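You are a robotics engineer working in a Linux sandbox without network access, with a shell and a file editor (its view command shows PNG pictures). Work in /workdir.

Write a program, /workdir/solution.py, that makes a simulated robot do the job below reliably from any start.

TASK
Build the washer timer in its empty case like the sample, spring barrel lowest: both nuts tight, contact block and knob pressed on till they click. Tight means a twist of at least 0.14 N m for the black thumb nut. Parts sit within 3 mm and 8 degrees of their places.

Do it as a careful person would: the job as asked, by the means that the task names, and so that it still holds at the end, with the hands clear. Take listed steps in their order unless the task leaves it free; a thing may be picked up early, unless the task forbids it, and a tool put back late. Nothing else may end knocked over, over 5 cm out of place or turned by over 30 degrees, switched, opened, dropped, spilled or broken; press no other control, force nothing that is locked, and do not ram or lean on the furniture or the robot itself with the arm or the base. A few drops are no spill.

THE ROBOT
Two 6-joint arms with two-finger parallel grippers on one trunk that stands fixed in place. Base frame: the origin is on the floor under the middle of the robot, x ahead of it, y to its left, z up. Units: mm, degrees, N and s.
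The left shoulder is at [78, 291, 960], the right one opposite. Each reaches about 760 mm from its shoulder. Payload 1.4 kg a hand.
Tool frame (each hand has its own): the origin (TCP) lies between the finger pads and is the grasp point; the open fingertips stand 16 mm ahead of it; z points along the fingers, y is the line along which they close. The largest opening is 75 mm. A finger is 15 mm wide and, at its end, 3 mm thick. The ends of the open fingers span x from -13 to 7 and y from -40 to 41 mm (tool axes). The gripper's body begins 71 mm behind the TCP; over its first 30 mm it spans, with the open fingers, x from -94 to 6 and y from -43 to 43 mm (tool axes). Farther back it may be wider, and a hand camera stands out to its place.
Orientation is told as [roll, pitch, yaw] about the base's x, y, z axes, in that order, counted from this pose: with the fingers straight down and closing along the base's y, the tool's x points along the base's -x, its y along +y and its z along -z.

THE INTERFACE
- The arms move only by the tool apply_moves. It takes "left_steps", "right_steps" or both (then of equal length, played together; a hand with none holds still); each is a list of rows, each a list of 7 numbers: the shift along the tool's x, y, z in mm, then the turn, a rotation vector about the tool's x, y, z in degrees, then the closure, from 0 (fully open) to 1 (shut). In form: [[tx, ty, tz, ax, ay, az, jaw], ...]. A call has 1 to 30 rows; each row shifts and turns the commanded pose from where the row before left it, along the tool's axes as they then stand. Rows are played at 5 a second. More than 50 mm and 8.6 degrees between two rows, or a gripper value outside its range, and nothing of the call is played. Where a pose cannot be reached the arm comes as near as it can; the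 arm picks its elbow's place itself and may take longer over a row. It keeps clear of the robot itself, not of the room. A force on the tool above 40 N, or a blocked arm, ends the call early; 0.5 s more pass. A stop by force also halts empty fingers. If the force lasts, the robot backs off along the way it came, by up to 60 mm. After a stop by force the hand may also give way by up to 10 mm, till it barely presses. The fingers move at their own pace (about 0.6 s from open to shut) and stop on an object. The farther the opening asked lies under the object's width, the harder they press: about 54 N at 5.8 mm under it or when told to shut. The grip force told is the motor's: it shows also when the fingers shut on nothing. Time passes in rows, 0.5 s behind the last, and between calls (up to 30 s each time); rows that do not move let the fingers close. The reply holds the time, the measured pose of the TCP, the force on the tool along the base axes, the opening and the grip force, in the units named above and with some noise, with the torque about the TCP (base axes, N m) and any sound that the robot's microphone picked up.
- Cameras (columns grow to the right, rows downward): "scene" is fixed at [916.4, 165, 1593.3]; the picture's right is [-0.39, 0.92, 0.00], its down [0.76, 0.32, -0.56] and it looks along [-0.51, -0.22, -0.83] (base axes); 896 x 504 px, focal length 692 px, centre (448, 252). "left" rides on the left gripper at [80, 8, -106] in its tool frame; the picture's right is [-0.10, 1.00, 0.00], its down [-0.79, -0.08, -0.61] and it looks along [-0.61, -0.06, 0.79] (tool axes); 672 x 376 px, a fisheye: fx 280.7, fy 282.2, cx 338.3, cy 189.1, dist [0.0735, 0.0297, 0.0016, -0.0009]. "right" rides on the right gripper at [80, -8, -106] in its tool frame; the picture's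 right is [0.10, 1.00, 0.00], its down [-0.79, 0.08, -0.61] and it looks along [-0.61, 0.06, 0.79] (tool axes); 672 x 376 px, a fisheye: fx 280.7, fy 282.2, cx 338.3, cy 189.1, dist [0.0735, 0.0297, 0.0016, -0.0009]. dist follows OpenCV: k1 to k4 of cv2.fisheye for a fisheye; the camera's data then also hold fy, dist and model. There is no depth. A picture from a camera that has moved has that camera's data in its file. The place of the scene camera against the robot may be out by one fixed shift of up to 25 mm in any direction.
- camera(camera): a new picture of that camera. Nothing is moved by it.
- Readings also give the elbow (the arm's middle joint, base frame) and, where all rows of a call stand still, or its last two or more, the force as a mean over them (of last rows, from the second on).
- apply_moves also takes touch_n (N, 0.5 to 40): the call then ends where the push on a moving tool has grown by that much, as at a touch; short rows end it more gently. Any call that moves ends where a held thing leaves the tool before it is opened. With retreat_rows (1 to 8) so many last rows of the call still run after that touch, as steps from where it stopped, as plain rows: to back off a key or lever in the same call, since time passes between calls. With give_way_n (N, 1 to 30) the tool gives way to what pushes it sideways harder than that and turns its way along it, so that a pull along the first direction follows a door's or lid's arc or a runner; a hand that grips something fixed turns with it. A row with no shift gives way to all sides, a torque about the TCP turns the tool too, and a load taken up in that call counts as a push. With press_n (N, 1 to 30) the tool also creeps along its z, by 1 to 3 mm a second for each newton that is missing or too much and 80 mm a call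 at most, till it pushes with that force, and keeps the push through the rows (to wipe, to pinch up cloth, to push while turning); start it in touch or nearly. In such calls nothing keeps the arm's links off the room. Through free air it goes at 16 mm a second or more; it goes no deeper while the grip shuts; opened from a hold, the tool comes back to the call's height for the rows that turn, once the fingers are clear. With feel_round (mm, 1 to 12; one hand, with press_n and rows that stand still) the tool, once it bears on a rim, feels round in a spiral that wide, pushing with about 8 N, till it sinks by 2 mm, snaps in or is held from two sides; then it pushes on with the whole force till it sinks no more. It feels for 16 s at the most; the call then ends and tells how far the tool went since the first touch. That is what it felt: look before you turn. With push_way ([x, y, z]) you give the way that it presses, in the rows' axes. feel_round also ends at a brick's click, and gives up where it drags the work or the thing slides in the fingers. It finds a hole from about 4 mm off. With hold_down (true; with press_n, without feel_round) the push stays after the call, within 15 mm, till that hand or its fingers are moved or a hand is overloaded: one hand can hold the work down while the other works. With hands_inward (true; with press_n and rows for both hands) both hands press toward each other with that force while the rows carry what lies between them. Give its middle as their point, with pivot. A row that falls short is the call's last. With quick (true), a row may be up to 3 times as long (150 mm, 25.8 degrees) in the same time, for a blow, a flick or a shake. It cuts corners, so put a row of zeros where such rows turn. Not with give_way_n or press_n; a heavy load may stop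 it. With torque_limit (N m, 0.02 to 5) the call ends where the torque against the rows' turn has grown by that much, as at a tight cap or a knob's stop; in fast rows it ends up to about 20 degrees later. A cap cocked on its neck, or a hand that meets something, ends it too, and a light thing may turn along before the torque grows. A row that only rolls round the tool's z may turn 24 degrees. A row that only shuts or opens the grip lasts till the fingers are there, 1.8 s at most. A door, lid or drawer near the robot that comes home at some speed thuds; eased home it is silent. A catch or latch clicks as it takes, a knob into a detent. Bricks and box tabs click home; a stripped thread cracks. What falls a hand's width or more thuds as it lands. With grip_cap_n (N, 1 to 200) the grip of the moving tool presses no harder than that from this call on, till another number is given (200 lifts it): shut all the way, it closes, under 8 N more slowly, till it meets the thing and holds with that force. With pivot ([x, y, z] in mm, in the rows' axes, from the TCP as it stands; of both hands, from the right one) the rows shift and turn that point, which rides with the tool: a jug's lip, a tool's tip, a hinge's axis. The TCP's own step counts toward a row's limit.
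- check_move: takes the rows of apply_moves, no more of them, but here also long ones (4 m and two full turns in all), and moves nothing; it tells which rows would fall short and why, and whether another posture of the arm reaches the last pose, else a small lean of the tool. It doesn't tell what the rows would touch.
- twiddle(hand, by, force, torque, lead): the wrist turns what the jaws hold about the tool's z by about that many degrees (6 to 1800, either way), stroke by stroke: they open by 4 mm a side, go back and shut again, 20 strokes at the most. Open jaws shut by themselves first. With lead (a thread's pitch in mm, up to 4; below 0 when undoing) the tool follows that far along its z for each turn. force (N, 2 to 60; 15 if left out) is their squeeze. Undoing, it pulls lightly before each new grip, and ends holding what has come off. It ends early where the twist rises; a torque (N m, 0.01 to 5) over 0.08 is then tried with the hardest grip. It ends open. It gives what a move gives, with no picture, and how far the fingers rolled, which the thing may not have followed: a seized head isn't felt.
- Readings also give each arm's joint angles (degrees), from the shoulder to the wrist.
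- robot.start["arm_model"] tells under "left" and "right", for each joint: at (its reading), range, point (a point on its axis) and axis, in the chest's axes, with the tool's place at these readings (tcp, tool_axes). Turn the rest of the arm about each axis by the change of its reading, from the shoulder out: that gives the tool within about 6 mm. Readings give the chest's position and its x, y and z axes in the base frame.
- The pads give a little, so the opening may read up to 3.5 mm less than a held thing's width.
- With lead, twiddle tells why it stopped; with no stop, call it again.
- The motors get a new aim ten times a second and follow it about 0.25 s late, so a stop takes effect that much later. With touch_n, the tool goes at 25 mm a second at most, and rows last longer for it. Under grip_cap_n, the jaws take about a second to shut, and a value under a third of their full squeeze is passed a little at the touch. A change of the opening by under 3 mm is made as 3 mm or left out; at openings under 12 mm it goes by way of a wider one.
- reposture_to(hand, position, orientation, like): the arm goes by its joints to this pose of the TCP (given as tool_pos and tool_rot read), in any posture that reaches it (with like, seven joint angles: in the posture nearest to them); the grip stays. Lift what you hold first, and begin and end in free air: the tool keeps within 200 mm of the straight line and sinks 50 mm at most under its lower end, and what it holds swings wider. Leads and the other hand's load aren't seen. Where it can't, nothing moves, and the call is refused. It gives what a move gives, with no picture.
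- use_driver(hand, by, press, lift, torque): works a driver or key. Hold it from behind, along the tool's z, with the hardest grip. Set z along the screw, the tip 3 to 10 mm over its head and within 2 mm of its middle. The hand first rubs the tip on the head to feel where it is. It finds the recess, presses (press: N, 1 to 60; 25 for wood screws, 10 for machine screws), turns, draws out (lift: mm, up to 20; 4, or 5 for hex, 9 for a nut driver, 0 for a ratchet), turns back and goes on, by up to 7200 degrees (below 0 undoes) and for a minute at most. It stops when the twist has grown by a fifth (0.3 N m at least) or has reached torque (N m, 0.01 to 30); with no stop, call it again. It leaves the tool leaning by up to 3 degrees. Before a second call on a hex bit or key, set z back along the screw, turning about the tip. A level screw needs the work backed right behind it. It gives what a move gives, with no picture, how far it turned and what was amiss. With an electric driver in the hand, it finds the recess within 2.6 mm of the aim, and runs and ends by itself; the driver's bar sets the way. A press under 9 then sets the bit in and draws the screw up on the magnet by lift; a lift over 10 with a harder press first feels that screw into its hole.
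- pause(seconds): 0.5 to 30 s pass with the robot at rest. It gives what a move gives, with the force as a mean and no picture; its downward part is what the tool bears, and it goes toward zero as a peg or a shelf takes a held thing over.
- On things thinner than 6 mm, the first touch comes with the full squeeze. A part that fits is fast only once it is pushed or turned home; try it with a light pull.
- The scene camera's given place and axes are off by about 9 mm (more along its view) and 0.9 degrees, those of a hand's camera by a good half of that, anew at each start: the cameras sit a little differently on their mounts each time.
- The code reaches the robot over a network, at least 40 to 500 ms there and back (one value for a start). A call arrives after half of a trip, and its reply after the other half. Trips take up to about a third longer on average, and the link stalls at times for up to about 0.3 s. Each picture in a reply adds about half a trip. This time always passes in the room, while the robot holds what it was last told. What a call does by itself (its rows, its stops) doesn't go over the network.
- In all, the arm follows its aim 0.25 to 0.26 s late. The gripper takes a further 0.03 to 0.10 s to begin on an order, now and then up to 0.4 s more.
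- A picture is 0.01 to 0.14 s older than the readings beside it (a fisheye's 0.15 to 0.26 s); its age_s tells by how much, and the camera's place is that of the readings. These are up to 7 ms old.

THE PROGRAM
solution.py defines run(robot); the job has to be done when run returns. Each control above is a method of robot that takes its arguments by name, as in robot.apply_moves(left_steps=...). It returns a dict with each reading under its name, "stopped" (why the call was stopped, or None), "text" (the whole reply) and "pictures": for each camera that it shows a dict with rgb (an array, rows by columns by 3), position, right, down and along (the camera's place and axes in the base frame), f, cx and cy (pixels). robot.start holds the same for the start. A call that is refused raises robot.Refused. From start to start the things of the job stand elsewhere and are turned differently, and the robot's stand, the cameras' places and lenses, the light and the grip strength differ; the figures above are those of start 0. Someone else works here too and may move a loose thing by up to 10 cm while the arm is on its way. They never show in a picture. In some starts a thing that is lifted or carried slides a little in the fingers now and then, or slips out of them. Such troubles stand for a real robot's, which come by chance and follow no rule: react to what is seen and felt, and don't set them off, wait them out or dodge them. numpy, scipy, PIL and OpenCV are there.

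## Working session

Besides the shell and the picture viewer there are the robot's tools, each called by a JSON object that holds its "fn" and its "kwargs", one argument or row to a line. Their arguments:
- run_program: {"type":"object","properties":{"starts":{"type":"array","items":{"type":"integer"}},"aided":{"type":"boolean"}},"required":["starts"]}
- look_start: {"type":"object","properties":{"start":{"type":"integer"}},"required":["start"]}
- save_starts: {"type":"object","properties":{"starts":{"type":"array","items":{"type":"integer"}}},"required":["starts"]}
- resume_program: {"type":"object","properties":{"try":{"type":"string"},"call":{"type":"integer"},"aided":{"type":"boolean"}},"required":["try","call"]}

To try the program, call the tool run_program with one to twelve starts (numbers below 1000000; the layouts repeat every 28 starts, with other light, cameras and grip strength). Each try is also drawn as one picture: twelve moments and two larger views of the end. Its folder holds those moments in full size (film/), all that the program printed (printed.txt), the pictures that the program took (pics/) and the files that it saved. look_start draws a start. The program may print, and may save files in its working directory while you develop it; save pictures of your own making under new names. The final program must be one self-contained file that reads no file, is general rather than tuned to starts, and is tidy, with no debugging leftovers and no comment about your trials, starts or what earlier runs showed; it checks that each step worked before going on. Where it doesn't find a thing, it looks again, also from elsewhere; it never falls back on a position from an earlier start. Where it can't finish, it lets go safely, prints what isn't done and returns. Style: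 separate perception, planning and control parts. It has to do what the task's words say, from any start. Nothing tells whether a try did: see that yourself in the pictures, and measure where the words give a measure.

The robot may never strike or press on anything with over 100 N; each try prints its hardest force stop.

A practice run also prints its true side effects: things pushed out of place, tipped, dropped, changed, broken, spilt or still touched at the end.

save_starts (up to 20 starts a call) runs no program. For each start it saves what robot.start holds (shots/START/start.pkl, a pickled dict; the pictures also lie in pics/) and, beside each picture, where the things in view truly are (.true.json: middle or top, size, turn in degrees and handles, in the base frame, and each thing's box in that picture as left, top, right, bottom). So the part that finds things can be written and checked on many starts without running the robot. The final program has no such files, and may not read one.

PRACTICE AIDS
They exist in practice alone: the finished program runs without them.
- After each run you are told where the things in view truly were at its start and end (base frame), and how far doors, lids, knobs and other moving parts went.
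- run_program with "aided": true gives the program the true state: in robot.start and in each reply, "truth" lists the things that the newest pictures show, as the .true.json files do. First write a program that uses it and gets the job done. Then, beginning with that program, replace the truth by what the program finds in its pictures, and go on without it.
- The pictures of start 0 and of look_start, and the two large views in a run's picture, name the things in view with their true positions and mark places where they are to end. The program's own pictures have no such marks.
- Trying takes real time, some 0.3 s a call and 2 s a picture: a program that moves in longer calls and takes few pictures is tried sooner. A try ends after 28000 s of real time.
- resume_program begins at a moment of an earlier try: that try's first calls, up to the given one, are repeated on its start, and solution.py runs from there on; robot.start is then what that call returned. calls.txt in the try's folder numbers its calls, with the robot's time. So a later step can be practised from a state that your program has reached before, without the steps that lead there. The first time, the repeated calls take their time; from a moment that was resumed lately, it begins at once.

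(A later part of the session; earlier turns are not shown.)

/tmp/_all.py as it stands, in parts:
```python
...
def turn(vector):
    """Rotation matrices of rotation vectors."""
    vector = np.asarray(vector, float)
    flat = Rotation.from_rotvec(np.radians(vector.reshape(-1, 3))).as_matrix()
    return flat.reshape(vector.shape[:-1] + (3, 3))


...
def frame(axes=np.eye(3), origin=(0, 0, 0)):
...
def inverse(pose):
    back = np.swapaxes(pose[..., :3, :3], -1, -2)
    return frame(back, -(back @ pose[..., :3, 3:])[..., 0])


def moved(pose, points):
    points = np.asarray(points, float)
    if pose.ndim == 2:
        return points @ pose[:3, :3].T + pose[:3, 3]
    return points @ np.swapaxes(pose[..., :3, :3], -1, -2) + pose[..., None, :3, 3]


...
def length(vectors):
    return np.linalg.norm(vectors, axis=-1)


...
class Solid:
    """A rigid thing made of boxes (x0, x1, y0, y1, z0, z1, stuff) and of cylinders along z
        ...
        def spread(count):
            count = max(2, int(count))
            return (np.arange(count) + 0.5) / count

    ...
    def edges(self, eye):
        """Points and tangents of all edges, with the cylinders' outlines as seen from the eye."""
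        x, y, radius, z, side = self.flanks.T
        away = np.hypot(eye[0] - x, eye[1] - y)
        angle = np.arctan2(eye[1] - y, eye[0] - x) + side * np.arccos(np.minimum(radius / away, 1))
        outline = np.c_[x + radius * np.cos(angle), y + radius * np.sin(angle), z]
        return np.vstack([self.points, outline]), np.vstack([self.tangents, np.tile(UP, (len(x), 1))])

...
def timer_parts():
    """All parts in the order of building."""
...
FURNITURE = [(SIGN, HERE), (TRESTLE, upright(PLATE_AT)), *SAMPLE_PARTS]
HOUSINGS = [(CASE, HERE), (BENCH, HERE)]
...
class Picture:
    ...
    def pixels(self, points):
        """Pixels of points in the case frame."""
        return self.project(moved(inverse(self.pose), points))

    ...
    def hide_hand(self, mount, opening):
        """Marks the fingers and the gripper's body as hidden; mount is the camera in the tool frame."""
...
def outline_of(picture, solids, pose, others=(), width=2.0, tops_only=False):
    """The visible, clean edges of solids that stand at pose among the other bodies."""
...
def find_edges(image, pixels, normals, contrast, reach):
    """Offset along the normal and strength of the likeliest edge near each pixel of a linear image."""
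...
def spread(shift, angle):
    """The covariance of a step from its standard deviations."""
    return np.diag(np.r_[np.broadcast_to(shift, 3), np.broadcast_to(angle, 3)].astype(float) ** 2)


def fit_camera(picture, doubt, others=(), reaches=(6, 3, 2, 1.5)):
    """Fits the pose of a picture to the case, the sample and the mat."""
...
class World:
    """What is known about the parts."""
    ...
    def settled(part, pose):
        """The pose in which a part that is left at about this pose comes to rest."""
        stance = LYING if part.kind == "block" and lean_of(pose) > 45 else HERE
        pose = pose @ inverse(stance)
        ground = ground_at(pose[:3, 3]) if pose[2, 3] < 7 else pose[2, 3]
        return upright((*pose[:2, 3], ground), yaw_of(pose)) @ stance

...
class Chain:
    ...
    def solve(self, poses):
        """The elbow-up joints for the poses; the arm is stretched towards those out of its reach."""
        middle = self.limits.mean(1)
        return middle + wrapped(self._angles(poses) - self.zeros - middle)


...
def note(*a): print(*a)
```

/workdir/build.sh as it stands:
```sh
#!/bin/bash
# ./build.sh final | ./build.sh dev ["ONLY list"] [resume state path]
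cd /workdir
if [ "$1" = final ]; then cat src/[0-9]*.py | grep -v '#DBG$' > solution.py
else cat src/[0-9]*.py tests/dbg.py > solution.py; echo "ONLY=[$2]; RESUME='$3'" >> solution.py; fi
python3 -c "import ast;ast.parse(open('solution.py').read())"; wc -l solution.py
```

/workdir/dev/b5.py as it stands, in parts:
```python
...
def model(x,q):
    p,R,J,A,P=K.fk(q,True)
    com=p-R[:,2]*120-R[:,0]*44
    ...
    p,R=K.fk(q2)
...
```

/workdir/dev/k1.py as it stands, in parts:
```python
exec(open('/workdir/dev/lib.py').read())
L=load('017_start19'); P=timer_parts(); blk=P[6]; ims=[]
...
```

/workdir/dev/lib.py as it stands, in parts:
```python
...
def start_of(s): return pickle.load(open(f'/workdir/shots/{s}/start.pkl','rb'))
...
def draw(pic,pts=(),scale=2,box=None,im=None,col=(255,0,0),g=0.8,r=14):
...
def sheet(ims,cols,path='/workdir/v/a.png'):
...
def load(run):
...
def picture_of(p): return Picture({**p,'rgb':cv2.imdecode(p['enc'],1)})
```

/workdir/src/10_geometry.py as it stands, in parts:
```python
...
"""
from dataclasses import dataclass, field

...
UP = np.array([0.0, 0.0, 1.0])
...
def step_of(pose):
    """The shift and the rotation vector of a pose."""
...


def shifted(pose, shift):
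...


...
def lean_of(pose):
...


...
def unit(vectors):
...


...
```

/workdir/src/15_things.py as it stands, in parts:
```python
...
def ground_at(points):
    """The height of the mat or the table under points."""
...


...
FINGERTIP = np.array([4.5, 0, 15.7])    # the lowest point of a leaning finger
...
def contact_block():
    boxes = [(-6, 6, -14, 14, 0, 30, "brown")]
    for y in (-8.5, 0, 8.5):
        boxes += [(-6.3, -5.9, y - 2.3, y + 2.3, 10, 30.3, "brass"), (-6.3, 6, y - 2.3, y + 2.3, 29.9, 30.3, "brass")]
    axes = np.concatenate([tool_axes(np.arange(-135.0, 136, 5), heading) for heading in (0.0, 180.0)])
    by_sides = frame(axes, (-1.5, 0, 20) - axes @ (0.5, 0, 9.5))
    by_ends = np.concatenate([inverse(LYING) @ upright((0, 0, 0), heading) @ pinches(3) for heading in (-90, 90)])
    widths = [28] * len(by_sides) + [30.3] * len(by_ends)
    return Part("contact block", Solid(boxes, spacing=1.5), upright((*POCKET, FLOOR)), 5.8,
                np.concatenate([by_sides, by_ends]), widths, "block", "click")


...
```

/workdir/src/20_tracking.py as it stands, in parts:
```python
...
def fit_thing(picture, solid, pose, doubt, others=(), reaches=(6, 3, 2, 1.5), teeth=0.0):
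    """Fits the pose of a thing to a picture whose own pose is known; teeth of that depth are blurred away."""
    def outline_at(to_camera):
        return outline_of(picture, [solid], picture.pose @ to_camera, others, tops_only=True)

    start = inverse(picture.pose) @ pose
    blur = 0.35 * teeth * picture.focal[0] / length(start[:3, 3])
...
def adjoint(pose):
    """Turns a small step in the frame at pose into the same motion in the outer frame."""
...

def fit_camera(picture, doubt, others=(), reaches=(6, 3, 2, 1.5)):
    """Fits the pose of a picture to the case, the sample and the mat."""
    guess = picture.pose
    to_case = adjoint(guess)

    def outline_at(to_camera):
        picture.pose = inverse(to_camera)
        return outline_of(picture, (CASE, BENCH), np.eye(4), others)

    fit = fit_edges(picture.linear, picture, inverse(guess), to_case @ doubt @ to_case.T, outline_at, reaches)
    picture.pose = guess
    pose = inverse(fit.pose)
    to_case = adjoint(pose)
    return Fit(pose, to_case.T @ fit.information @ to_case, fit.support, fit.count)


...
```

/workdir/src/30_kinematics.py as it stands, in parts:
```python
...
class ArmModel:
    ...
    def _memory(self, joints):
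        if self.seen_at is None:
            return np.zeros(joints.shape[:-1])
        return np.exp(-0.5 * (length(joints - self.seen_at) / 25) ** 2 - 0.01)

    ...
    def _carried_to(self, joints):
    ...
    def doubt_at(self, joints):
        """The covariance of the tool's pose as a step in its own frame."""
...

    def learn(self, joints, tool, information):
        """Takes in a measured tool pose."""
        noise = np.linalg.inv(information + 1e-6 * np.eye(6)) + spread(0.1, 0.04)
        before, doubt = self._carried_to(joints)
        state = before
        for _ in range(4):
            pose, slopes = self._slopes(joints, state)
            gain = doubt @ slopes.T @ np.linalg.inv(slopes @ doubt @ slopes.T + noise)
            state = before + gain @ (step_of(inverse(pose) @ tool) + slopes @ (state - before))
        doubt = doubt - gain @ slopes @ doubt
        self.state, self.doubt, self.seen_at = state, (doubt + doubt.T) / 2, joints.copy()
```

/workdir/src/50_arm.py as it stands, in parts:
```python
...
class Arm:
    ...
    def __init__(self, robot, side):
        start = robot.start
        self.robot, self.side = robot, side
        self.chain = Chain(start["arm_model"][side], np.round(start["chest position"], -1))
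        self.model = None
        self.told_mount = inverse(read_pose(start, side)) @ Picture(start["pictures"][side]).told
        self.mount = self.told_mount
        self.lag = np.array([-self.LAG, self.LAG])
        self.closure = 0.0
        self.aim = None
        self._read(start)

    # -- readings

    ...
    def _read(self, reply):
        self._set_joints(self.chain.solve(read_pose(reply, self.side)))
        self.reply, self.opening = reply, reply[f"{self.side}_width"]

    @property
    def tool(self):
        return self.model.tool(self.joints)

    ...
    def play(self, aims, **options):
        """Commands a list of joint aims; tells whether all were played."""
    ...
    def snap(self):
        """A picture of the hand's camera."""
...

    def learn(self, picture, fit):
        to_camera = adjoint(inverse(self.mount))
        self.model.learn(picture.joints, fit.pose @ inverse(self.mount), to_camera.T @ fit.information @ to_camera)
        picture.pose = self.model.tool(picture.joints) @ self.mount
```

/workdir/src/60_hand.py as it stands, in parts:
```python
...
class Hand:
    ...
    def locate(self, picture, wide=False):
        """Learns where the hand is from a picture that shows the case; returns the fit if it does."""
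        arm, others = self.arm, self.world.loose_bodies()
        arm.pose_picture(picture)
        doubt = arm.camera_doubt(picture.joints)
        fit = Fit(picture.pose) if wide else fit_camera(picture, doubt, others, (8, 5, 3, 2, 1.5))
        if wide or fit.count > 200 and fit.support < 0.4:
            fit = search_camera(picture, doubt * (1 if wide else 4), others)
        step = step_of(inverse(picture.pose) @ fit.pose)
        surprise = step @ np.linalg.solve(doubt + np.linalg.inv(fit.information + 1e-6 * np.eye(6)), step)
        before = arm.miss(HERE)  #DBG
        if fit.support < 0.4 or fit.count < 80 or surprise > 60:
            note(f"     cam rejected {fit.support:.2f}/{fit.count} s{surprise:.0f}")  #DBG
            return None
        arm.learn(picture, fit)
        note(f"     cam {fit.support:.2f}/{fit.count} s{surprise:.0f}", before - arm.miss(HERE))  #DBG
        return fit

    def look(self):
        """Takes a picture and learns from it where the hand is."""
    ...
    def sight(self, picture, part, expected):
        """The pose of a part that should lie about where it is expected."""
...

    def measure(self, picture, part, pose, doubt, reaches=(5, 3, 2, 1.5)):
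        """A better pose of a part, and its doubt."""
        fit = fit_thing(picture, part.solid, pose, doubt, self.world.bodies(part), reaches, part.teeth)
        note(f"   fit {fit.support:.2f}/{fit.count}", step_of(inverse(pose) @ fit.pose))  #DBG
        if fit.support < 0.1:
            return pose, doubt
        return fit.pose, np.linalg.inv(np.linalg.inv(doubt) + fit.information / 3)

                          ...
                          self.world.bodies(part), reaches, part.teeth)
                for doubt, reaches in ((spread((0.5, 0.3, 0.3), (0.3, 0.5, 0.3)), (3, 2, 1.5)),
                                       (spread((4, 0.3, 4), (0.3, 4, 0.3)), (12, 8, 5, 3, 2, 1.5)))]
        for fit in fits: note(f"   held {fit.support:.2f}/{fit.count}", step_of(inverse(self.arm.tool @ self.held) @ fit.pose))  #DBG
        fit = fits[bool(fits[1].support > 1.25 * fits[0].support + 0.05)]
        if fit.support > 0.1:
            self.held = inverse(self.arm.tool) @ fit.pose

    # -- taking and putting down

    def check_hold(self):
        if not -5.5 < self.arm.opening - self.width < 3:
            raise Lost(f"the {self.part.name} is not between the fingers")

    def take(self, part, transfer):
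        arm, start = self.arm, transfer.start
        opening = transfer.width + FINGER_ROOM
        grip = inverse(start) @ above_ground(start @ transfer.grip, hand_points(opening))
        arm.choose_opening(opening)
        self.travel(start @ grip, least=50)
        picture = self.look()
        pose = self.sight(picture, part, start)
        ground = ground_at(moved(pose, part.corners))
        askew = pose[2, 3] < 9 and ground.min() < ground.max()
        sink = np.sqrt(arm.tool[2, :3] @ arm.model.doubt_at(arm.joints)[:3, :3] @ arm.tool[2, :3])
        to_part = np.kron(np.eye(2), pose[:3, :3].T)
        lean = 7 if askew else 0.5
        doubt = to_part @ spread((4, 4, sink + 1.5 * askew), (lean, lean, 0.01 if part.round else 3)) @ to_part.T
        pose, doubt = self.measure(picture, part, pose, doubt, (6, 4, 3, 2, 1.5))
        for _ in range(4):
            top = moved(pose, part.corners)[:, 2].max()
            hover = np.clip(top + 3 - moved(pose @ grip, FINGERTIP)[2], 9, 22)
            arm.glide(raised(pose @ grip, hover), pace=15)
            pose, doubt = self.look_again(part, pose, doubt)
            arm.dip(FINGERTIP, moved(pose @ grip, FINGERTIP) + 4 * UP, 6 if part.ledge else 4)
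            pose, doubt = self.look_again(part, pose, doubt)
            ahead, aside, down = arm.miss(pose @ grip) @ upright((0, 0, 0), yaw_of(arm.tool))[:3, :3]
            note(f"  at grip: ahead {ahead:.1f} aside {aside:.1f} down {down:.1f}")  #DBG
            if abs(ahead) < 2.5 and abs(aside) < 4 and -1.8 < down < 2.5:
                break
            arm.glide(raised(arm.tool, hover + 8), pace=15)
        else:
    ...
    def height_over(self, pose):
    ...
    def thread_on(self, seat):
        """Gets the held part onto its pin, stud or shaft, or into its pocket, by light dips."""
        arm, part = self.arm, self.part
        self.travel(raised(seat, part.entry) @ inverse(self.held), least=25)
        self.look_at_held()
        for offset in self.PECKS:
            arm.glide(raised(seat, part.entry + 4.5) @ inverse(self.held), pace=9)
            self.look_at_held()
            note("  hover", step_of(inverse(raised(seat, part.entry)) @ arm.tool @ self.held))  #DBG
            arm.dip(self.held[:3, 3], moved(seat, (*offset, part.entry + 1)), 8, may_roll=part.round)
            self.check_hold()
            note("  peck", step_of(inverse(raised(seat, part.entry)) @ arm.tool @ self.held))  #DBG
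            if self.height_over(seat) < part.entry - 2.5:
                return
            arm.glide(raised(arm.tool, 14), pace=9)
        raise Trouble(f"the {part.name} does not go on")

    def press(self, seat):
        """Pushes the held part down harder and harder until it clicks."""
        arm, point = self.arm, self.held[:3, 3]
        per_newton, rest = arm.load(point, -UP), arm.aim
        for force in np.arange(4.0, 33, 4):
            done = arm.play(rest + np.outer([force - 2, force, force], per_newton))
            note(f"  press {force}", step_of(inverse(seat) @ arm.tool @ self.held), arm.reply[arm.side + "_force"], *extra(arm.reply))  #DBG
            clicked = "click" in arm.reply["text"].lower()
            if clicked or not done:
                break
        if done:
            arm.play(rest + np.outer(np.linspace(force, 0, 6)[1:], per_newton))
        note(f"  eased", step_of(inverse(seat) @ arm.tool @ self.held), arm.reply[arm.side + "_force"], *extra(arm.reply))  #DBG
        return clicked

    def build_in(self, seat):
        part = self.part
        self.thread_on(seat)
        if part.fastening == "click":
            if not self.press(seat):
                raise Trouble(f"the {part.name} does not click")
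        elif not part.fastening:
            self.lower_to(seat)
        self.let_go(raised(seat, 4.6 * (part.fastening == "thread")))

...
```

View /workdir/v/a.png

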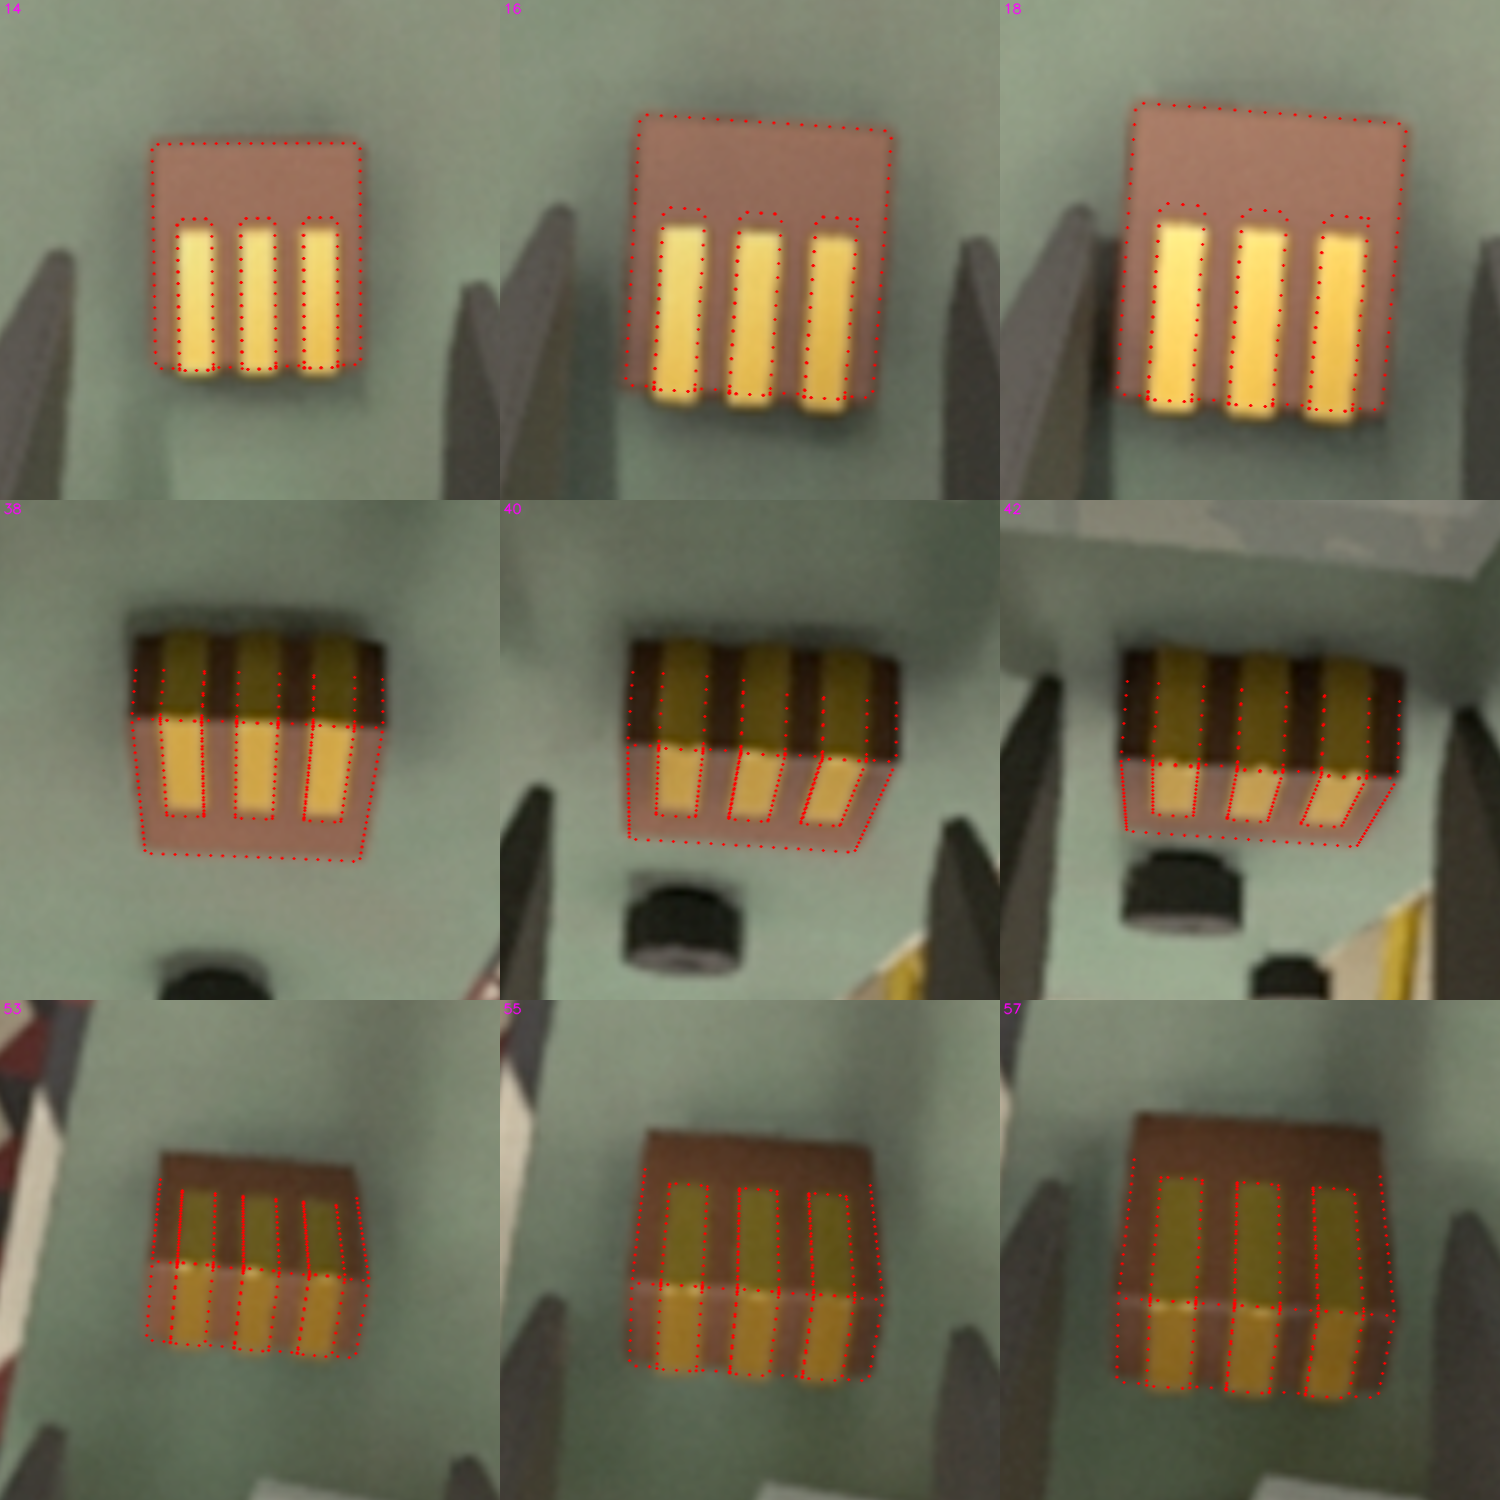

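```bash
cd /workdir/dev; cat > dims.py <<'E'
exec(open('/workdir/dev/lib.py').read())
from scipy.spatial import cKDTree
P=timer_parts(); LOGS={}
def get(run,n,k):
    run=glob.glob(f'/workdir/runs/{run}*')[0].split('/')[-1]
    L=LOGS.setdefault(run,None) or LOGS.__setitem__(run,load(run)) or LOGS[run]
    s=L['shots'][n]; pic=picture_of(list(L['log'][s['at']][3].values())[0]); pic.pose=s['pose']; pic.hide_hand(s['mount'],s['opening'])
    bodies=FURNITURE+[(p.solid,q) for j,(p,q) in enumerate(zip(P,s['parts'])) if q is not None and j!=k]
    f=fit_camera(pic,spread(2,0.6),bodies,(5,3,2,1.5)); pic.pose=f.pose
    return pic,HOUSINGS+bodies,s['parts'][k]
def bundle(make,p0,groups,teeth=0,tops=False,sd=1.0,show=True,reaches=(6,5,4,3,2,2,1.5,1.5),half=50):
    """groups: [pose, [(pic,bodies)], pose sd (6, world axes)]"""
    names=list(p0); p=np.array([p0[n] for n in names],float); p_0=p.copy(); G=len(groups); N=len(p)+6*G
    steps=np.zeros((G,6))
    def pose_of(g,st): return frame(turn(st[3:])@groups[g][0][:3,:3],groups[g][0][:3,3]+st[:3])
    for reach in reaches:
        solid=make(**dict(zip(names,p))); sol=[make(**dict(zip(names,p+1e-3*e))) for e in np.eye(len(p))]
        rows=[];offs=[];tr=[]
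        for g,(pose,views,_) in enumerate(groups):
            q=pose_of(g,steps[g])
            for pic,bodies in views:
                o=outline_of(pic,[solid],q,bodies,tops_only=tops)
                if len(o.points)<5: continue
                eye=moved(inverse(q),pic.pose[:3,3]); base=solid.edges(eye)[0]; idx=cKDTree(base).query(o.points)[1]
                px=pic.pixels(moved(q,o.points)); J=np.zeros((len(px),N))
                blur=0.35*teeth*pic.focal[0]/length(eye); im=cv2.GaussianBlur(pic.linear,(0,0),blur) if blur>.5 else pic.linear
                off,st=find_edges(im,px,o.normals,o.contrast,reach)
                for j,s2 in enumerate(sol):
                    e=s2.edges(eye)[0]
                    if len(e)==len(base): J[:,j]=np.sum((pic.pixels(moved(q,e[idx]))-px)*o.normals,1)*1e3
                    else: print('count changed',names[j])
                for j in range(6): J[:,len(p)+6*g+j]=np.sum((pic.pixels(moved(pose_of(g,steps[g]+1e-3*np.eye(6)[j]),o.points))-px)*o.normals,1)*1e3
                rows.append(J); offs.append(off); tr.append(np.clip(st/.08,0,1)**2)
        J=np.vstack(rows); off=np.concatenate(offs); tr=np.concatenate(tr); d=np.zeros(N)
        prior=np.diag(1/np.r_[np.broadcast_to(sd,len(p)),np.concatenate([g[2] for g in groups])]**2); tot=np.r_[p-p_0,steps.ravel()]
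        for sc in np.geomspace(reach,max(.5,reach/4),8):
            w=tr/(1+((off-J@d)/sc)**2)**2/.64; H=J.T@(J*w[:,None]); d=np.linalg.solve(H+prior,J.T@(w*off)-prior@tot)
        p+=d[:len(p)]; steps+=d[len(p):].reshape(G,6)
    print('support',np.mean(tr*(np.abs(off-J@d)<.7)).round(2),' '.join(f'{n}={v:.2f}±{s:.2f}' for n,v,s in zip(names,p,np.sqrt(np.diag(np.linalg.inv(H+prior))))))
    print(steps)
    ims=[]; solid=make(**dict(zip(names,p)))
    for g,(pose,views,_) in enumerate(groups):
        q=pose_of(g,steps[g])
        for pic,bodies in views:
            c=pic.pixels(moved(q,solid.middle)); o=outline_of(pic,[solid],q,bodies,tops_only=tops)
            ims.append(draw(pic,pic.pixels(moved(q,o.points)),190/half,(c[0]-half,c[1]-half,c[0]+half,c[1]+half)))
    if show: sheet(ims[:12],4)
    return solid
E
cat > k2.py <<'E'
exec(open('/workdir/dev/dims.py').read())
def make(a,b,h,pitch,w,z0,t,tt):
    boxes=[(-a,a,-b,b,0,h,'brown')]
    for y in (-pitch,0,pitch): boxes+=[(-a-t,-a+.1,y-w,y+w,z0,h+tt,'brass'),(-a-t,a+t,y-w,y+w,h-.1,h+tt,'brass')]
    return Solid(boxes,spacing=1.47)
groups=[]
for ns in ((14,16),(38,40,42),(53,55,57),(114,116,118),(166,168),(282,284)):
    v=[get('017',n,6) for n in ns]; q=World.settled(P[6],v[0][2]); print(q[:3,3])
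    groups.append([q,[x[:2] for x in v],(5,5,.05,.01,.01,3)])
bundle(make,dict(a=6,b=13.6,h=29.2,pitch=8.2,w=2.3,z0=11,t=.3,tt=.6),groups)
E
python3 k2.py
```

```text
[-122.    -40.85    6.  ]
[-122.    -40.85    6.  ]
[-140.23  -79.33    0.  ]
[-140.08  -79.99    0.  ]
[-141.5   -81.88    0.  ]
[-136.23  -81.6     0.  ]
support 0.75 a=5.95±0.05 b=13.89±0.02 h=29.14±0.08 pitch=8.01±0.01 w=2.16±0.01 z0=11.77±0.10 t=0.34±0.06 tt=0.55±0.08
[[ -1.48  -0.72  -0.     0.     0.     4.4 ]
 [ -1.76  -1.8   -0.03   0.     0.     4.84]
 [  1.43  -0.55   0.     0.    -0.    -0.1 ]
 [ -0.53   9.74   0.01  -0.     0.   -11.25]
 [  2.28   0.29   0.    -0.    -0.     0.18]
 [ -1.9    1.19  -0.    -0.     0.     0.35]]
```

View /workdir/v/a.png

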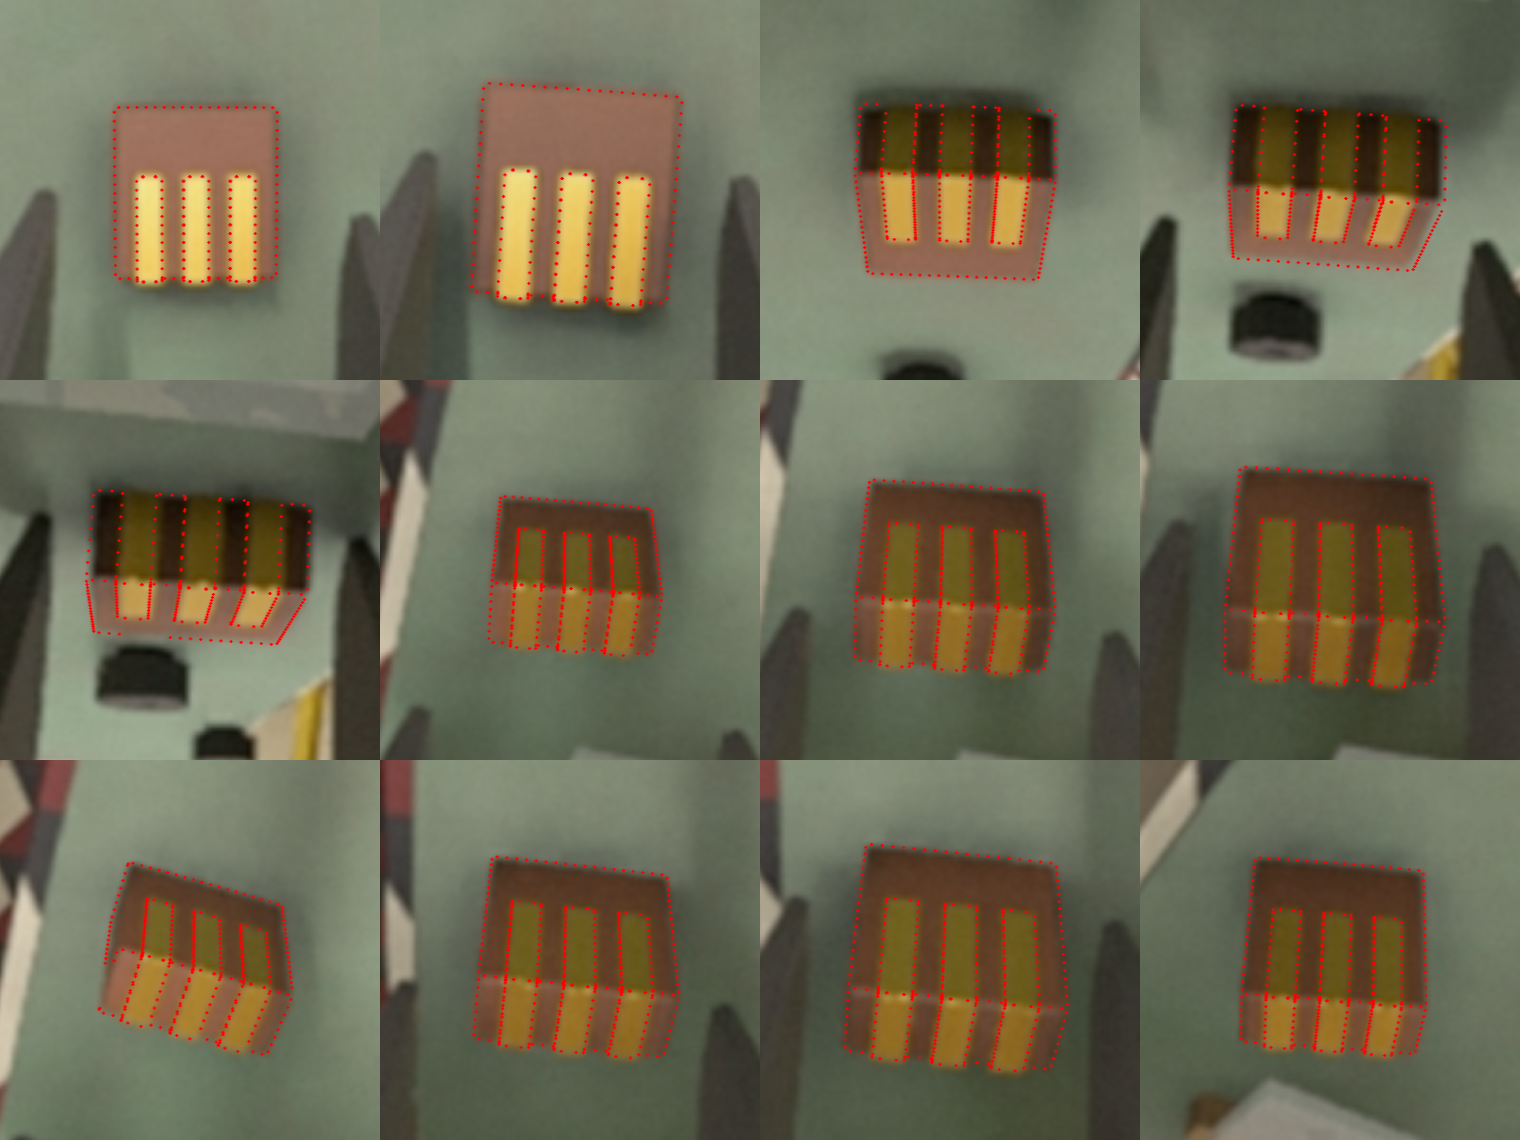

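```bash
cd /workdir; cp -r src bak/src_c; python3 - <<'E'
import re
def sub(f,a,b,n=1):
    s=open(f).read(); assert a in s,(f,a); open(f,'w').write(s.replace(a,b) if n==0 else s.replace(a,b,n))
f='src/15_things.py'
sub(f,'''    boxes = [(-6, 6, -14, 14, 0, 30, "brown")]
    for y in (-8.5, 0, 8.5):
        boxes += [(-6.3, -5.9, y - 2.3, y + 2.3, 10, 30.3, "brass"), (-6.3, 6, y - 2.3, y + 2.3, 29.9, 30.3, "brass")]
''','''    boxes = [(-5.95, 5.95, -13.9, 13.9, 0, 29.2, "brown")]
    for y in (-8, 0, 8):
        boxes += [(-6.3, -5.8, y - 2.16, y + 2.16, 11.8, 29.8, "brass"),
                  (-6.3, 6.3, y - 2.16, y + 2.16, 29.1, 29.8, "brass")]
''')
sub(f,'[30.3] * len(by_ends)','[30] * len(by_ends)')
f='src/20_tracking.py'
sub(f,'others, tops_only=True)\n\n    start','others, tops_only=len(solid.cylinders) > 0)\n\n    start')
f='src/30_kinematics.py'
sub(f,'/ 25) ** 2 - 0.01)','/ 25) ** 2 - 0.03)')
sub(f,'''    def learn(self, joints, tool, information):
        """Takes in a measured tool pose."""
        noise = np.linalg.inv(information + 1e-6 * np.eye(6)) + spread(0.1, 0.04)
        before, doubt = self._carried_to(joints)
''','''    def learn(self, joints, tool, information, jolt=0.0):
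        """Takes in a measured tool pose; the higher the jolt, the more of the error is taken as passing."""
        noise = np.linalg.inv(information + 1e-6 * np.eye(6)) + spread(0.1, 0.04)
        before, doubt = self._carried_to(joints)
        doubt[self.LOCAL, self.LOCAL] += jolt * self.LOCAL_DOUBT
''')
f='src/50_arm.py'
sub(f,'''    def learn(self, picture, fit):
        to_camera = adjoint(inverse(self.mount))
        self.model.learn(picture.joints, fit.pose @ inverse(self.mount), to_camera.T @ fit.information @ to_camera)
''','''    def learn(self, picture, fit, jolt=0.0):
        to_camera = adjoint(inverse(self.mount))
        information = to_camera.T @ fit.information @ to_camera
        self.model.learn(picture.joints, fit.pose @ inverse(self.mount), information, jolt)
''')
sub(f,'''        self.aim = None
        self._read(start)
''','''        self.aim = None
        self.clicked = False    # the last sound of a push fit was that of going home
        self._read(start)
''')
sub(f,'''        self.reply, self.opening = reply, reply[f"{self.side}_width"]
''','''        self.reply, self.opening = reply, reply[f"{self.side}_width"]
        for sound in re.findall(r"\\b(snap|click|pop)", reply["text"].partition("heard:")[2].partition("\\n")[0]):
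            self.clicked = sound != "pop"
''')
sub('src/10_geometry.py','from dataclasses','import re\nfrom dataclasses')
f='src/60_hand.py'
sub(f,'''        if fit.support < 0.4 or fit.count < 80 or surprise > 60:''','''        if fit.support < 0.4 or fit.count < 80 or surprise > (400 if fit.support * fit.count > 300 else 60):''')
sub(f,'''        arm.learn(picture, fit)
        note(f"     cam {''','''        arm.learn(picture, fit, jolt=max(surprise - 15, 0) / 50)
        note(f"     cam {''')
s=open(f).read()
a=s.index('    def measure(self'); b=s.index('    # -- taking and putting down')
s=s[:a]+'''    def measure(self, picture, part, pose):
        """A better pose of a part that rests on something."""
        arm, rest = self.arm, self.world.settled(part, pose)
        ground = ground_at(moved(pose, part.corners))
        askew = rest[2, 3] < 7 and ground.min() < ground.max()
        ray = unit(moved(pose, part.solid.middle) - picture.pose[:3, 3])
        start = shifted(pose if askew else frame(rest[:3, :3], pose[:3, 3]), ray * (rest - pose)[2, 3] / ray[2])
        sink = np.sqrt(arm.tool[2, :3] @ arm.model.doubt_at(arm.joints)[:3, :3] @ arm.tool[2, :3])
        lean = 7 if askew else 0.5
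        doubt = along_own_axes(start, spread((4, 4, sink / 2 + askew), (lean, lean, 0.01 if part.round else 3)))
        fit = fit_thing(picture, part.solid, start, doubt, self.world.bodies(part), (6, 4, 3, 2, 1.5), part.teeth)
        note(f"   fit {fit.support:.2f}/{fit.count} sink {sink:.1f}", fit.pose[:3, 3] - pose[:3, 3], fit.pose[:3, 3], f"lean {lean_of(fit.pose):.0f}")  #DBG
        return fit.pose if fit.support > 0.1 else pose

    def look_again(self, part, pose):
        """Measures a part once more after a short move."""
        picture = self.arm.snap()
        seen = inverse(self.arm.tool) @ pose
        self.locate(picture)
        return self.measure(picture, part, self.arm.tool @ seen)

    def look_at_held(self):
        """Learns where the hand is and how the part lies in it, which may have slid."""
        self.check_hold()
        picture, part, tool = self.look(), self.part, self.arm.tool
        to_part = adjoint(inverse(self.held)) @ adjoint(frame(origin=FINGERTIP))
        steady = spread((0.5, 0.3, 0.3), (0.3, 0.5, 0.3))
        slid = spread((1, 0.3, 1), (0.3, 4, 0.3)) + along_own_axes(tool, spread((0, 0, 4), 0))
        fits = [fit_thing(picture, part.solid, tool @ self.held, to_part @ doubt @ to_part.T,
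                          self.world.bodies(part), reaches, part.teeth)
                for doubt, reaches in ((steady, (3, 2, 1.5)), (slid, (12, 8, 5, 3, 2, 1.5)))]
        fit = fits[bool(fits[1].support > 1.25 * fits[0].support + 0.05)]
        note(f"   held {fits[0].support:.2f},{fits[1].support:.2f}/{fit.count}", step_of(inverse(tool @ self.held) @ fit.pose), "SLID" * (fit is fits[1]))  #DBG
        if fit.support > 0.1:
            self.held = inverse(tool) @ fit.pose

'''+s[b:]
a=s.index('        pose = self.sight(picture, part, start)'); b=s.index('        for _ in range(4):\n            top =')
s=s[:a]+'        part.pose = pose = self.measure(picture, part, self.sight(picture, part, start))\n'+s[b:]
s=s.replace('pose, doubt = self.look_again(part, pose, doubt)','pose = self.look_again(part, pose)')
a=s.index('    def press(self'); b=s.index('    def build_in')
s=s[:a]+'''    def press(self, seat):
        """Pushes the held part down harder and harder until it clicks."""
        arm, point = self.arm, self.held[:3, 3]
        per_newton, rest = arm.load(point, -UP), arm.aim
        for force in np.arange(4.0, 25, 4):
            done = arm.play(rest + np.outer([force - 2, force, force], per_newton))
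            note(f"  press {force}", step_of(inverse(seat) @ arm.tool @ self.held), arm.reply[arm.side + "_force"])  #DBG
            if arm.clicked or not done:
                break
        if done:
            arm.play(rest + np.outer(np.linspace(force, 0, 4)[1:], per_newton))
        note(f"  eased", step_of(inverse(seat) @ arm.tool @ self.held), arm.reply[arm.side + "_force"])  #DBG
        return arm.clicked

'''+s[b:]
s=s.replace('''        part = self.part
        self.thread_on(seat)
''','''        part, self.arm.clicked = self.part, False
        self.thread_on(seat)
''').replace('if self.height_over(seat) < part.entry - 2.5:','if arm.clicked or self.height_over(seat) < part.entry - 2.5:')
open(f,'w').write(s)
sub('src/20_tracking.py','''def fit_camera(''','''def along_own_axes(pose, doubt):
    """The covariance of a step along the outer axes, told along the axes of a pose."""
    back = np.kron(np.eye(2), pose[:3, :3].T)
    return back @ doubt @ back.T


def fit_camera(''')
E
./build.sh dev ""; python3 -c "
exec(open('/workdir/dev/lib.py').read()); print(start_of(3)['text'][-300:])"
```

```text
1973 solution.py
rce: [0.7, -0.6, -0.2]
right_wrist_torque: [0.0, -0.01, 0.0]
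right_width: 75.0
right_grasp_force: 0.1
right_joint angles: [-12.0, 7.5, 0.0, 97.7, 76.0, 90.7, -11.3]
right_elbow: [112.9, -310.9, 1222.1]
chest position: [0.0, -0.2, 959.9]
chest axes: [[1.0, 0.0, 0.0], [0.0, 1.0, 0.0], [0.0, 0.0, 1.0]]
```

{"fn": "run_program", "kwargs": {
  "starts": [19,0],
  "aided": true
}}

```text
start 19: the program ran to its end; ended at 767 s after 287 calls; force stops 0; side effects: none; picture: runs/018_start19/film.png
truly, at the start (base frame, mm): spring barrel middle [433.0, 24.0, 746.0], turned 154.0 degrees; white gear middle [494.0, 260.0, 742.0], turned 108.0 degrees; yellow gear middle [496.0, 88.0, 745.0], turned -165.0 degrees; blue gear middle [510.0, 21.0, 745.0], turned -139.0 degrees; brass gear middle [551.0, 195.0, 743.0], turned -16.0 degrees; switch cam middle [449.0, -188.0, 742.0], turned 60.0 degrees; timer top plate middle [386.0, -285.0, 750.0], turned -90.0 degrees; contact block middle [370.0, -146.0, 744.0], turned 5.0 degrees; black thumb nut middle [369.0, -65.0, 744.0], turned -3.0 degrees; black thumb nut middle [333.0, 39.0, 744.0], turned -31.0 degrees; timer knob middle [371.0, 261.0, 744.0], turned 34.0 degrees; soldering gun plug middle [618.0, 525.0, 773.0], turned -99.0 degrees; block battery middle [658.0, -140.0, 744.0], turned 100.0 degrees; block battery middle [659.0, -80.0, 744.0], turned 80.0 degrees
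truly, at the end (base frame, mm): spring barrel middle [492.0, -69.0, 761.0], turned -168.0 degrees; white gear middle [500.0, -126.0, 762.0], turned 38.0 degrees; yellow gear middle [486.0, -108.0, 767.0], turned -176.0 degrees; blue gear middle [507.0, -93.0, 772.0], turned -139.0 degrees; brass gear middle [492.0, -68.0, 775.0], turned -71.0 degrees; switch cam middle [492.0, -68.0, 784.0], turned -11.0 degrees; timer top plate middle [412.0, -283.0, 749.0], turned -90.0 degrees; contact block middle [457.0, -68.0, 768.0], turned 90.0 degrees; black thumb nut middle [369.0, -65.0, 744.0], turned -3.0 degrees; black thumb nut middle [333.0, 39.0, 744.0], turned -31.0 degrees; timer knob middle [371.0, 261.0, 744.0], turned 34.0 degrees
truly, parts that move: power strip switch turns from -12 (shut) to 12 (open) degrees: 12 at the start, 12 to 12 on the way, 12 at the end
3.1
235|479      cam rejected 0.28/329 s19
235|479    fit 0.59/270 sink 0.5 [0.9 0.1 -0.1] [-79.7 -187.6 0.2] lean 0
237|482      cam rejected 0.20/326 s5
237|482    fit 0.38/248 sink 0.5 [-0.8 -0.4 -0.2] [-80.5 -188.0 0.0] lean 0
237|482   at grip: ahead 0.5 aside -2.4 down -3.7
240|485      cam rejected 0.27/319 s10
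240|485    fit 0.51/263 sink 0.5 [0.7 -0.7 0.2] [-79.8 -188.7 0.3] lean 0
242|488      cam rejected 0.24/323 s15
242|488    fit 0.34/261 sink 0.5 [-0.6 -0.0 -0.2] [-80.4 -188.7 0.1] lean 0
242|488   at grip: ahead -0.5 aside -1.1 down -3.6
245|492      cam rejected 0.29/324 s20
245|492    fit 0.56/272 sink 0.5 [1.1 0.8 0.2] [-79.3 -188.0 0.3] lean 0
247|495      cam rejected 0.18/325 s16
247|495    fit 0.42/250 sink 0.5 [-1.1 0.4 0.1] [-80.5 -187.5 0.3] lean 1
247|495   at grip: ahead -0.6 aside -0.3 down -3.6
the fingers do not get round the top plate
249|498 == top plate right 19 [-80.1 -188.4 -0.1] 45/74 [-40.0 180.0 0.0] 45/55
251|504      cam 0.67/627 s3 [-0.9 1.1 0.3]
251|504    sight 0.12 [7.0 19.0 0.0]
251|504    sight 0.11 [4.0 54.0 0.0]
the top plate is not where it was seen
254|514 == top plate right 6 [129.0 -300.0 10.0] 25/-0 [0.0 0.0 52.7] 25/90
256|538      cam 0.58/207 s2 [0.4 -1.2 0.4]
256|538    sight 0.05 [-6.0 -20.0 0.0]
256|538    sight 0.12 [99.0 -116.0 0.0]
the top plate is not where it was seen
259|548 == top plate right 6 [-87.0 -299.0 10.0] -5/0 [0.0 0.0 52.7] -5/-90
261|571      cam 0.80/904 s6 [1.2 1.6 -0.1]
261|571    sight 0.10 [-8.0 19.0 0.0]
261|571    sight 0.22 [11.0 95.0 0.0]
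the top plate is not where it was seen
264|579 == top plate right 10 [116.0 -300.0 10.0] 35/-0 [0.0 0.0 52.7] 35/90
266|605      cam rejected 0.82/38 s4
266|605    sight 0.12 [18.0 -20.0 0.0]
266|605    sight 0.14 [100.0 -69.0 0.0]
the top plate is not where it was seen
269|614 == top plate right 7 [-107.0 -299.0 10.0] -10/0 [0.0 0.0 52.7] -10/-90
271|637      cam 0.77/666 s6 [0.5 -0.1 0.2]
271|637    sight 0.13 [9.0 19.0 0.0]
271|637    sight 0.15 [9.0 28.0 0.0]
the top plate is not where it was seen
276|671      cam 0.89/156 s2 [1.5 -0.5 -0.5]
279|700      cam 0.76/581 s6 [1.0 1.1 -1.1]
282|727      cam 0.87/801 s0 [0.1 -0.2 -0.3]
283|753 == top plate right 8 [-76.0 -166.0 10.0] 10/-75 [-90.0 160.0 0.0] 10/-15
285|758      cam 0.75/825 s2 [0.2 0.8 -0.6]
285|758    sight 0.12 [-8.0 -8.0 0.0]
285|758    sight 0.15 [-109.0 -48.0 0.0]
the top plate is not where it was seen
not done: the top plate could not be built in
287|767 END pics 97

start 0: the program ran to its end; ended at 919 s after 484 calls; force stops 0; side effects: none; picture: runs/018_start0/film.png
truly, at the start (base frame, mm): spring barrel middle [315.0, 193.0, 743.0], turned 23.0 degrees; white gear middle [253.0, 128.0, 742.0], turned 133.0 degrees; yellow gear middle [368.0, 233.0, 742.0], turned -129.0 degrees; blue gear middle [370.0, 79.0, 745.0], turned 65.0 degrees; brass gear middle [473.0, -28.0, 743.0], turned -104.0 degrees; switch cam middle [378.0, 5.0, 742.0], turned 67.0 degrees; timer top plate middle [651.0, -247.0, 750.0], turned -45.0 degrees; contact block middle [456.0, 198.0, 744.0], turned -159.0 degrees; black thumb nut middle [506.0, -123.0, 744.0], turned 152.0 degrees; black thumb nut middle [622.0, -145.0, 744.0], turned 106.0 degrees; timer knob middle [459.0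, 77.0, 747.0], turned -59.0 degrees; soldering gun plug middle [242.0, 490.0, 773.0], turned -54.0 degrees; fan cord middle [607.0, 273.0, 742.0]; power strip switch middle [268.0, 509.0, 765.0], turned to 12.0 degrees (shut -12.0, open 12.0); soldering gun cord middle [282.0, 536.0, 758.0]
truly, at the end (base frame, mm): spring barrel middle [573.0, -18.0, 761.0], turned 12.0 degrees; white gear middle [620.0, -54.0, 762.0], turned 53.0 degrees; yellow gear middle [597.0, -50.0, 767.0], turned 163.0 degrees; blue gear middle [601.0, -25.0, 772.0], turned 98.0 degrees; brass gear middle [573.0, -18.0, 775.0], turned -104.0 degrees; switch cam middle [573.0, -18.0, 784.0], turned 57.0 degrees; timer top plate middle [589.0, -33.0, 793.0], turned -45.0 degrees; contact block middle [548.0, -43.0, 768.0], turned 135.0 degrees; black thumb nut middle [506.0, -123.0, 744.0], turned 152.0 degrees; black thumb nut middle [631.0, -76.0, 801.0], turned -25.0 degrees; timer knob middle [459.0, 77.0, 747.0], turned -59.0 degrees; soldering gun plug middle [242.0, 490.0, 773.0], turned -54.0 degrees; power strip switch middle [268.0, 509.0, 765.0], turned to 12.0 degrees (shut -12.0, open 12.0); soldering gun cord middle [282.0, 536.0, 758.0]; power strip middle [307.0, 538.0, 748.0], turned -54.0 degrees; thermostat middle [513.0, 533.0, 790.0], turned -10.0 degrees
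truly, parts that move: power strip switch turns from -12 (shut) to 12 (open) degrees: 12 at the start, 12 to 12 on the way, 12 at the end
0.7 1.7 1.8] M [-0.12, 0.06, 0.07]
394|731   stroke 13 3.5 [0.3 1.6 -0.7] 18.9 [1.7 -0.6 -3.4] lag [0.5 1.5 -1.8 3.0 1.3 1.9] M [-0.14, 0.09, 0.05]
399|741   stroke 14 3.8 [2.7 0.7 1.6] 18.6 [1.3 -2.4 1.2] lag [0.4 0.7 0.8 0.7 0.7 1.9] M [-0.07, 0.0, 0.06]
404|751   stroke 15 4.0 [2.3 0.6 -0.2] 18.9 [1.4 -1.1 -3.4] lag [0.5 1.0 -0.8 2.1 1.1 1.6] M [-0.13, -0.07, 0.01]
409|762   stroke 16 4.2 [-1.5 1.5 -5.2] 18.9 [1.2 -0.8 -3.8] lag [0.5 0.5 0.3 1.2 1.4 1.7] M [-0.09, 0.11, 0.08]
414|772   stroke 17 4.5 [-0.1 1.3 -2.0] 18.9 [1.1 -0.5 -4.0] lag [0.4 0.6 0.0 1.4 1.3 2.0] M [-0.13, 0.06, 0.05]
419|782   stroke 18 4.8 [2.7 0.9 0.1] 18.6 [1.4 -1.9 -0.2] lag [0.3 0.4 1.2 0.4 0.5 1.5] M [-0.08, 0.0, 0.04]
424|793   stroke 19 5.0 [0.5 -0.2 -2.2] 18.9 [0.7 0.0 -4.1] lag [0.4 0.5 0.4 0.9 1.2 1.6] M [-0.12, 0.1, 0.07]
429|803   stroke 20 5.2 [-2.0 2.6 -4.9] 18.9 [1.0 -0.3 -3.2] lag [0.4 0.8 -0.3 1.5 1.1 1.7] M [-0.14, 0.04, 0.06]
434|814   stroke 21 5.5 [-1.5 4.1 -4.0] 18.6 [-0.4 1.3 -4.3] lag [0.3 0.4 0.6 0.3 1.3 1.4] M [0.01, 0.07, 0.08]
439|824   stroke 22 5.8 [1.4 -0.3 -0.3] 18.6 [1.4 -1.1 -1.7] lag [0.3 0.8 0.1 1.2 0.8 1.1] M [-0.02, -0.06, 0.05]
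444|834   stroke 23 6.0 [-0.3 2.1 -1.3] 18.6 [0.7 0.1 -3.1] lag [0.3 0.4 0.7 0.6 0.9 1.3] M [-0.13, 0.08, 0.07]
449|845   stroke 24 6.2 [-0.2 3.3 -0.3] 18.6 [0.5 0.2 -0.8] lag [0.3 0.9 0.3 0.8 1.0 2.0] M [-0.07, 0.05, 0.11]
454|855   stroke 25 6.5 [0.9 1.1 -2.3] 18.6 [1.1 -0.9 -4.4] lag [0.7 0.2 1.1 0.5 2.0 1.8] M [-0.02, 0.03, 0.2]
459|866   stroke 26 6.8 [1.9 2.8 1.1] 19.0 [1.9 -3.6 -2.0] lag [0.6 -0.1 2.0 0.3 1.2 2.1] M [-0.04, 0.01, 0.16]
464|875   !! stopped in row 8 (right hand): the held thing left the tool; the commanded pose is now the measured one
464|875   stroke 27 7.0 [1.6 0.2 3.0] 18.9 [6.2 10.0 -3.8] lag None M [0.02, 0.03, -0.02] stopped in row 8 (right hand): the held thing left the tool; the commanded pose is now the measured one
470|887   stroke 28 7.2 [-1.7 4.4 -1.5] 18.9 [1.9 -0.7 -0.2] lag [0.5 1.9 -1.8 2.9 1.6 2.4] M [-0.01, 0.01, 0.14]
475|897   stroke 29 7.5 [-1.6 2.3 -1.3] 19.0 [1.8 -0.9 -0.3] lag [0.6 1.9 -1.7 3.0 1.7 2.3] M [-0.06, 0.03, 0.19]
480|907   stroke 30 7.8 [-0.6 2.4 1.1] 19.0 [2.8 -3.0 -0.0] lag [0.6 1.7 -1.5 3.4 1.3 2.1] M [-0.08, -0.01, 0.15]
481|909   !! right hand out of reach, approached as far as the arm can: row 1 (row 1: the arm can't take that pose from this posture; short by 0.0 mm and 3.0 degrees)
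not done: the right arm did not get where it was sent
484|919 END pics 106
```

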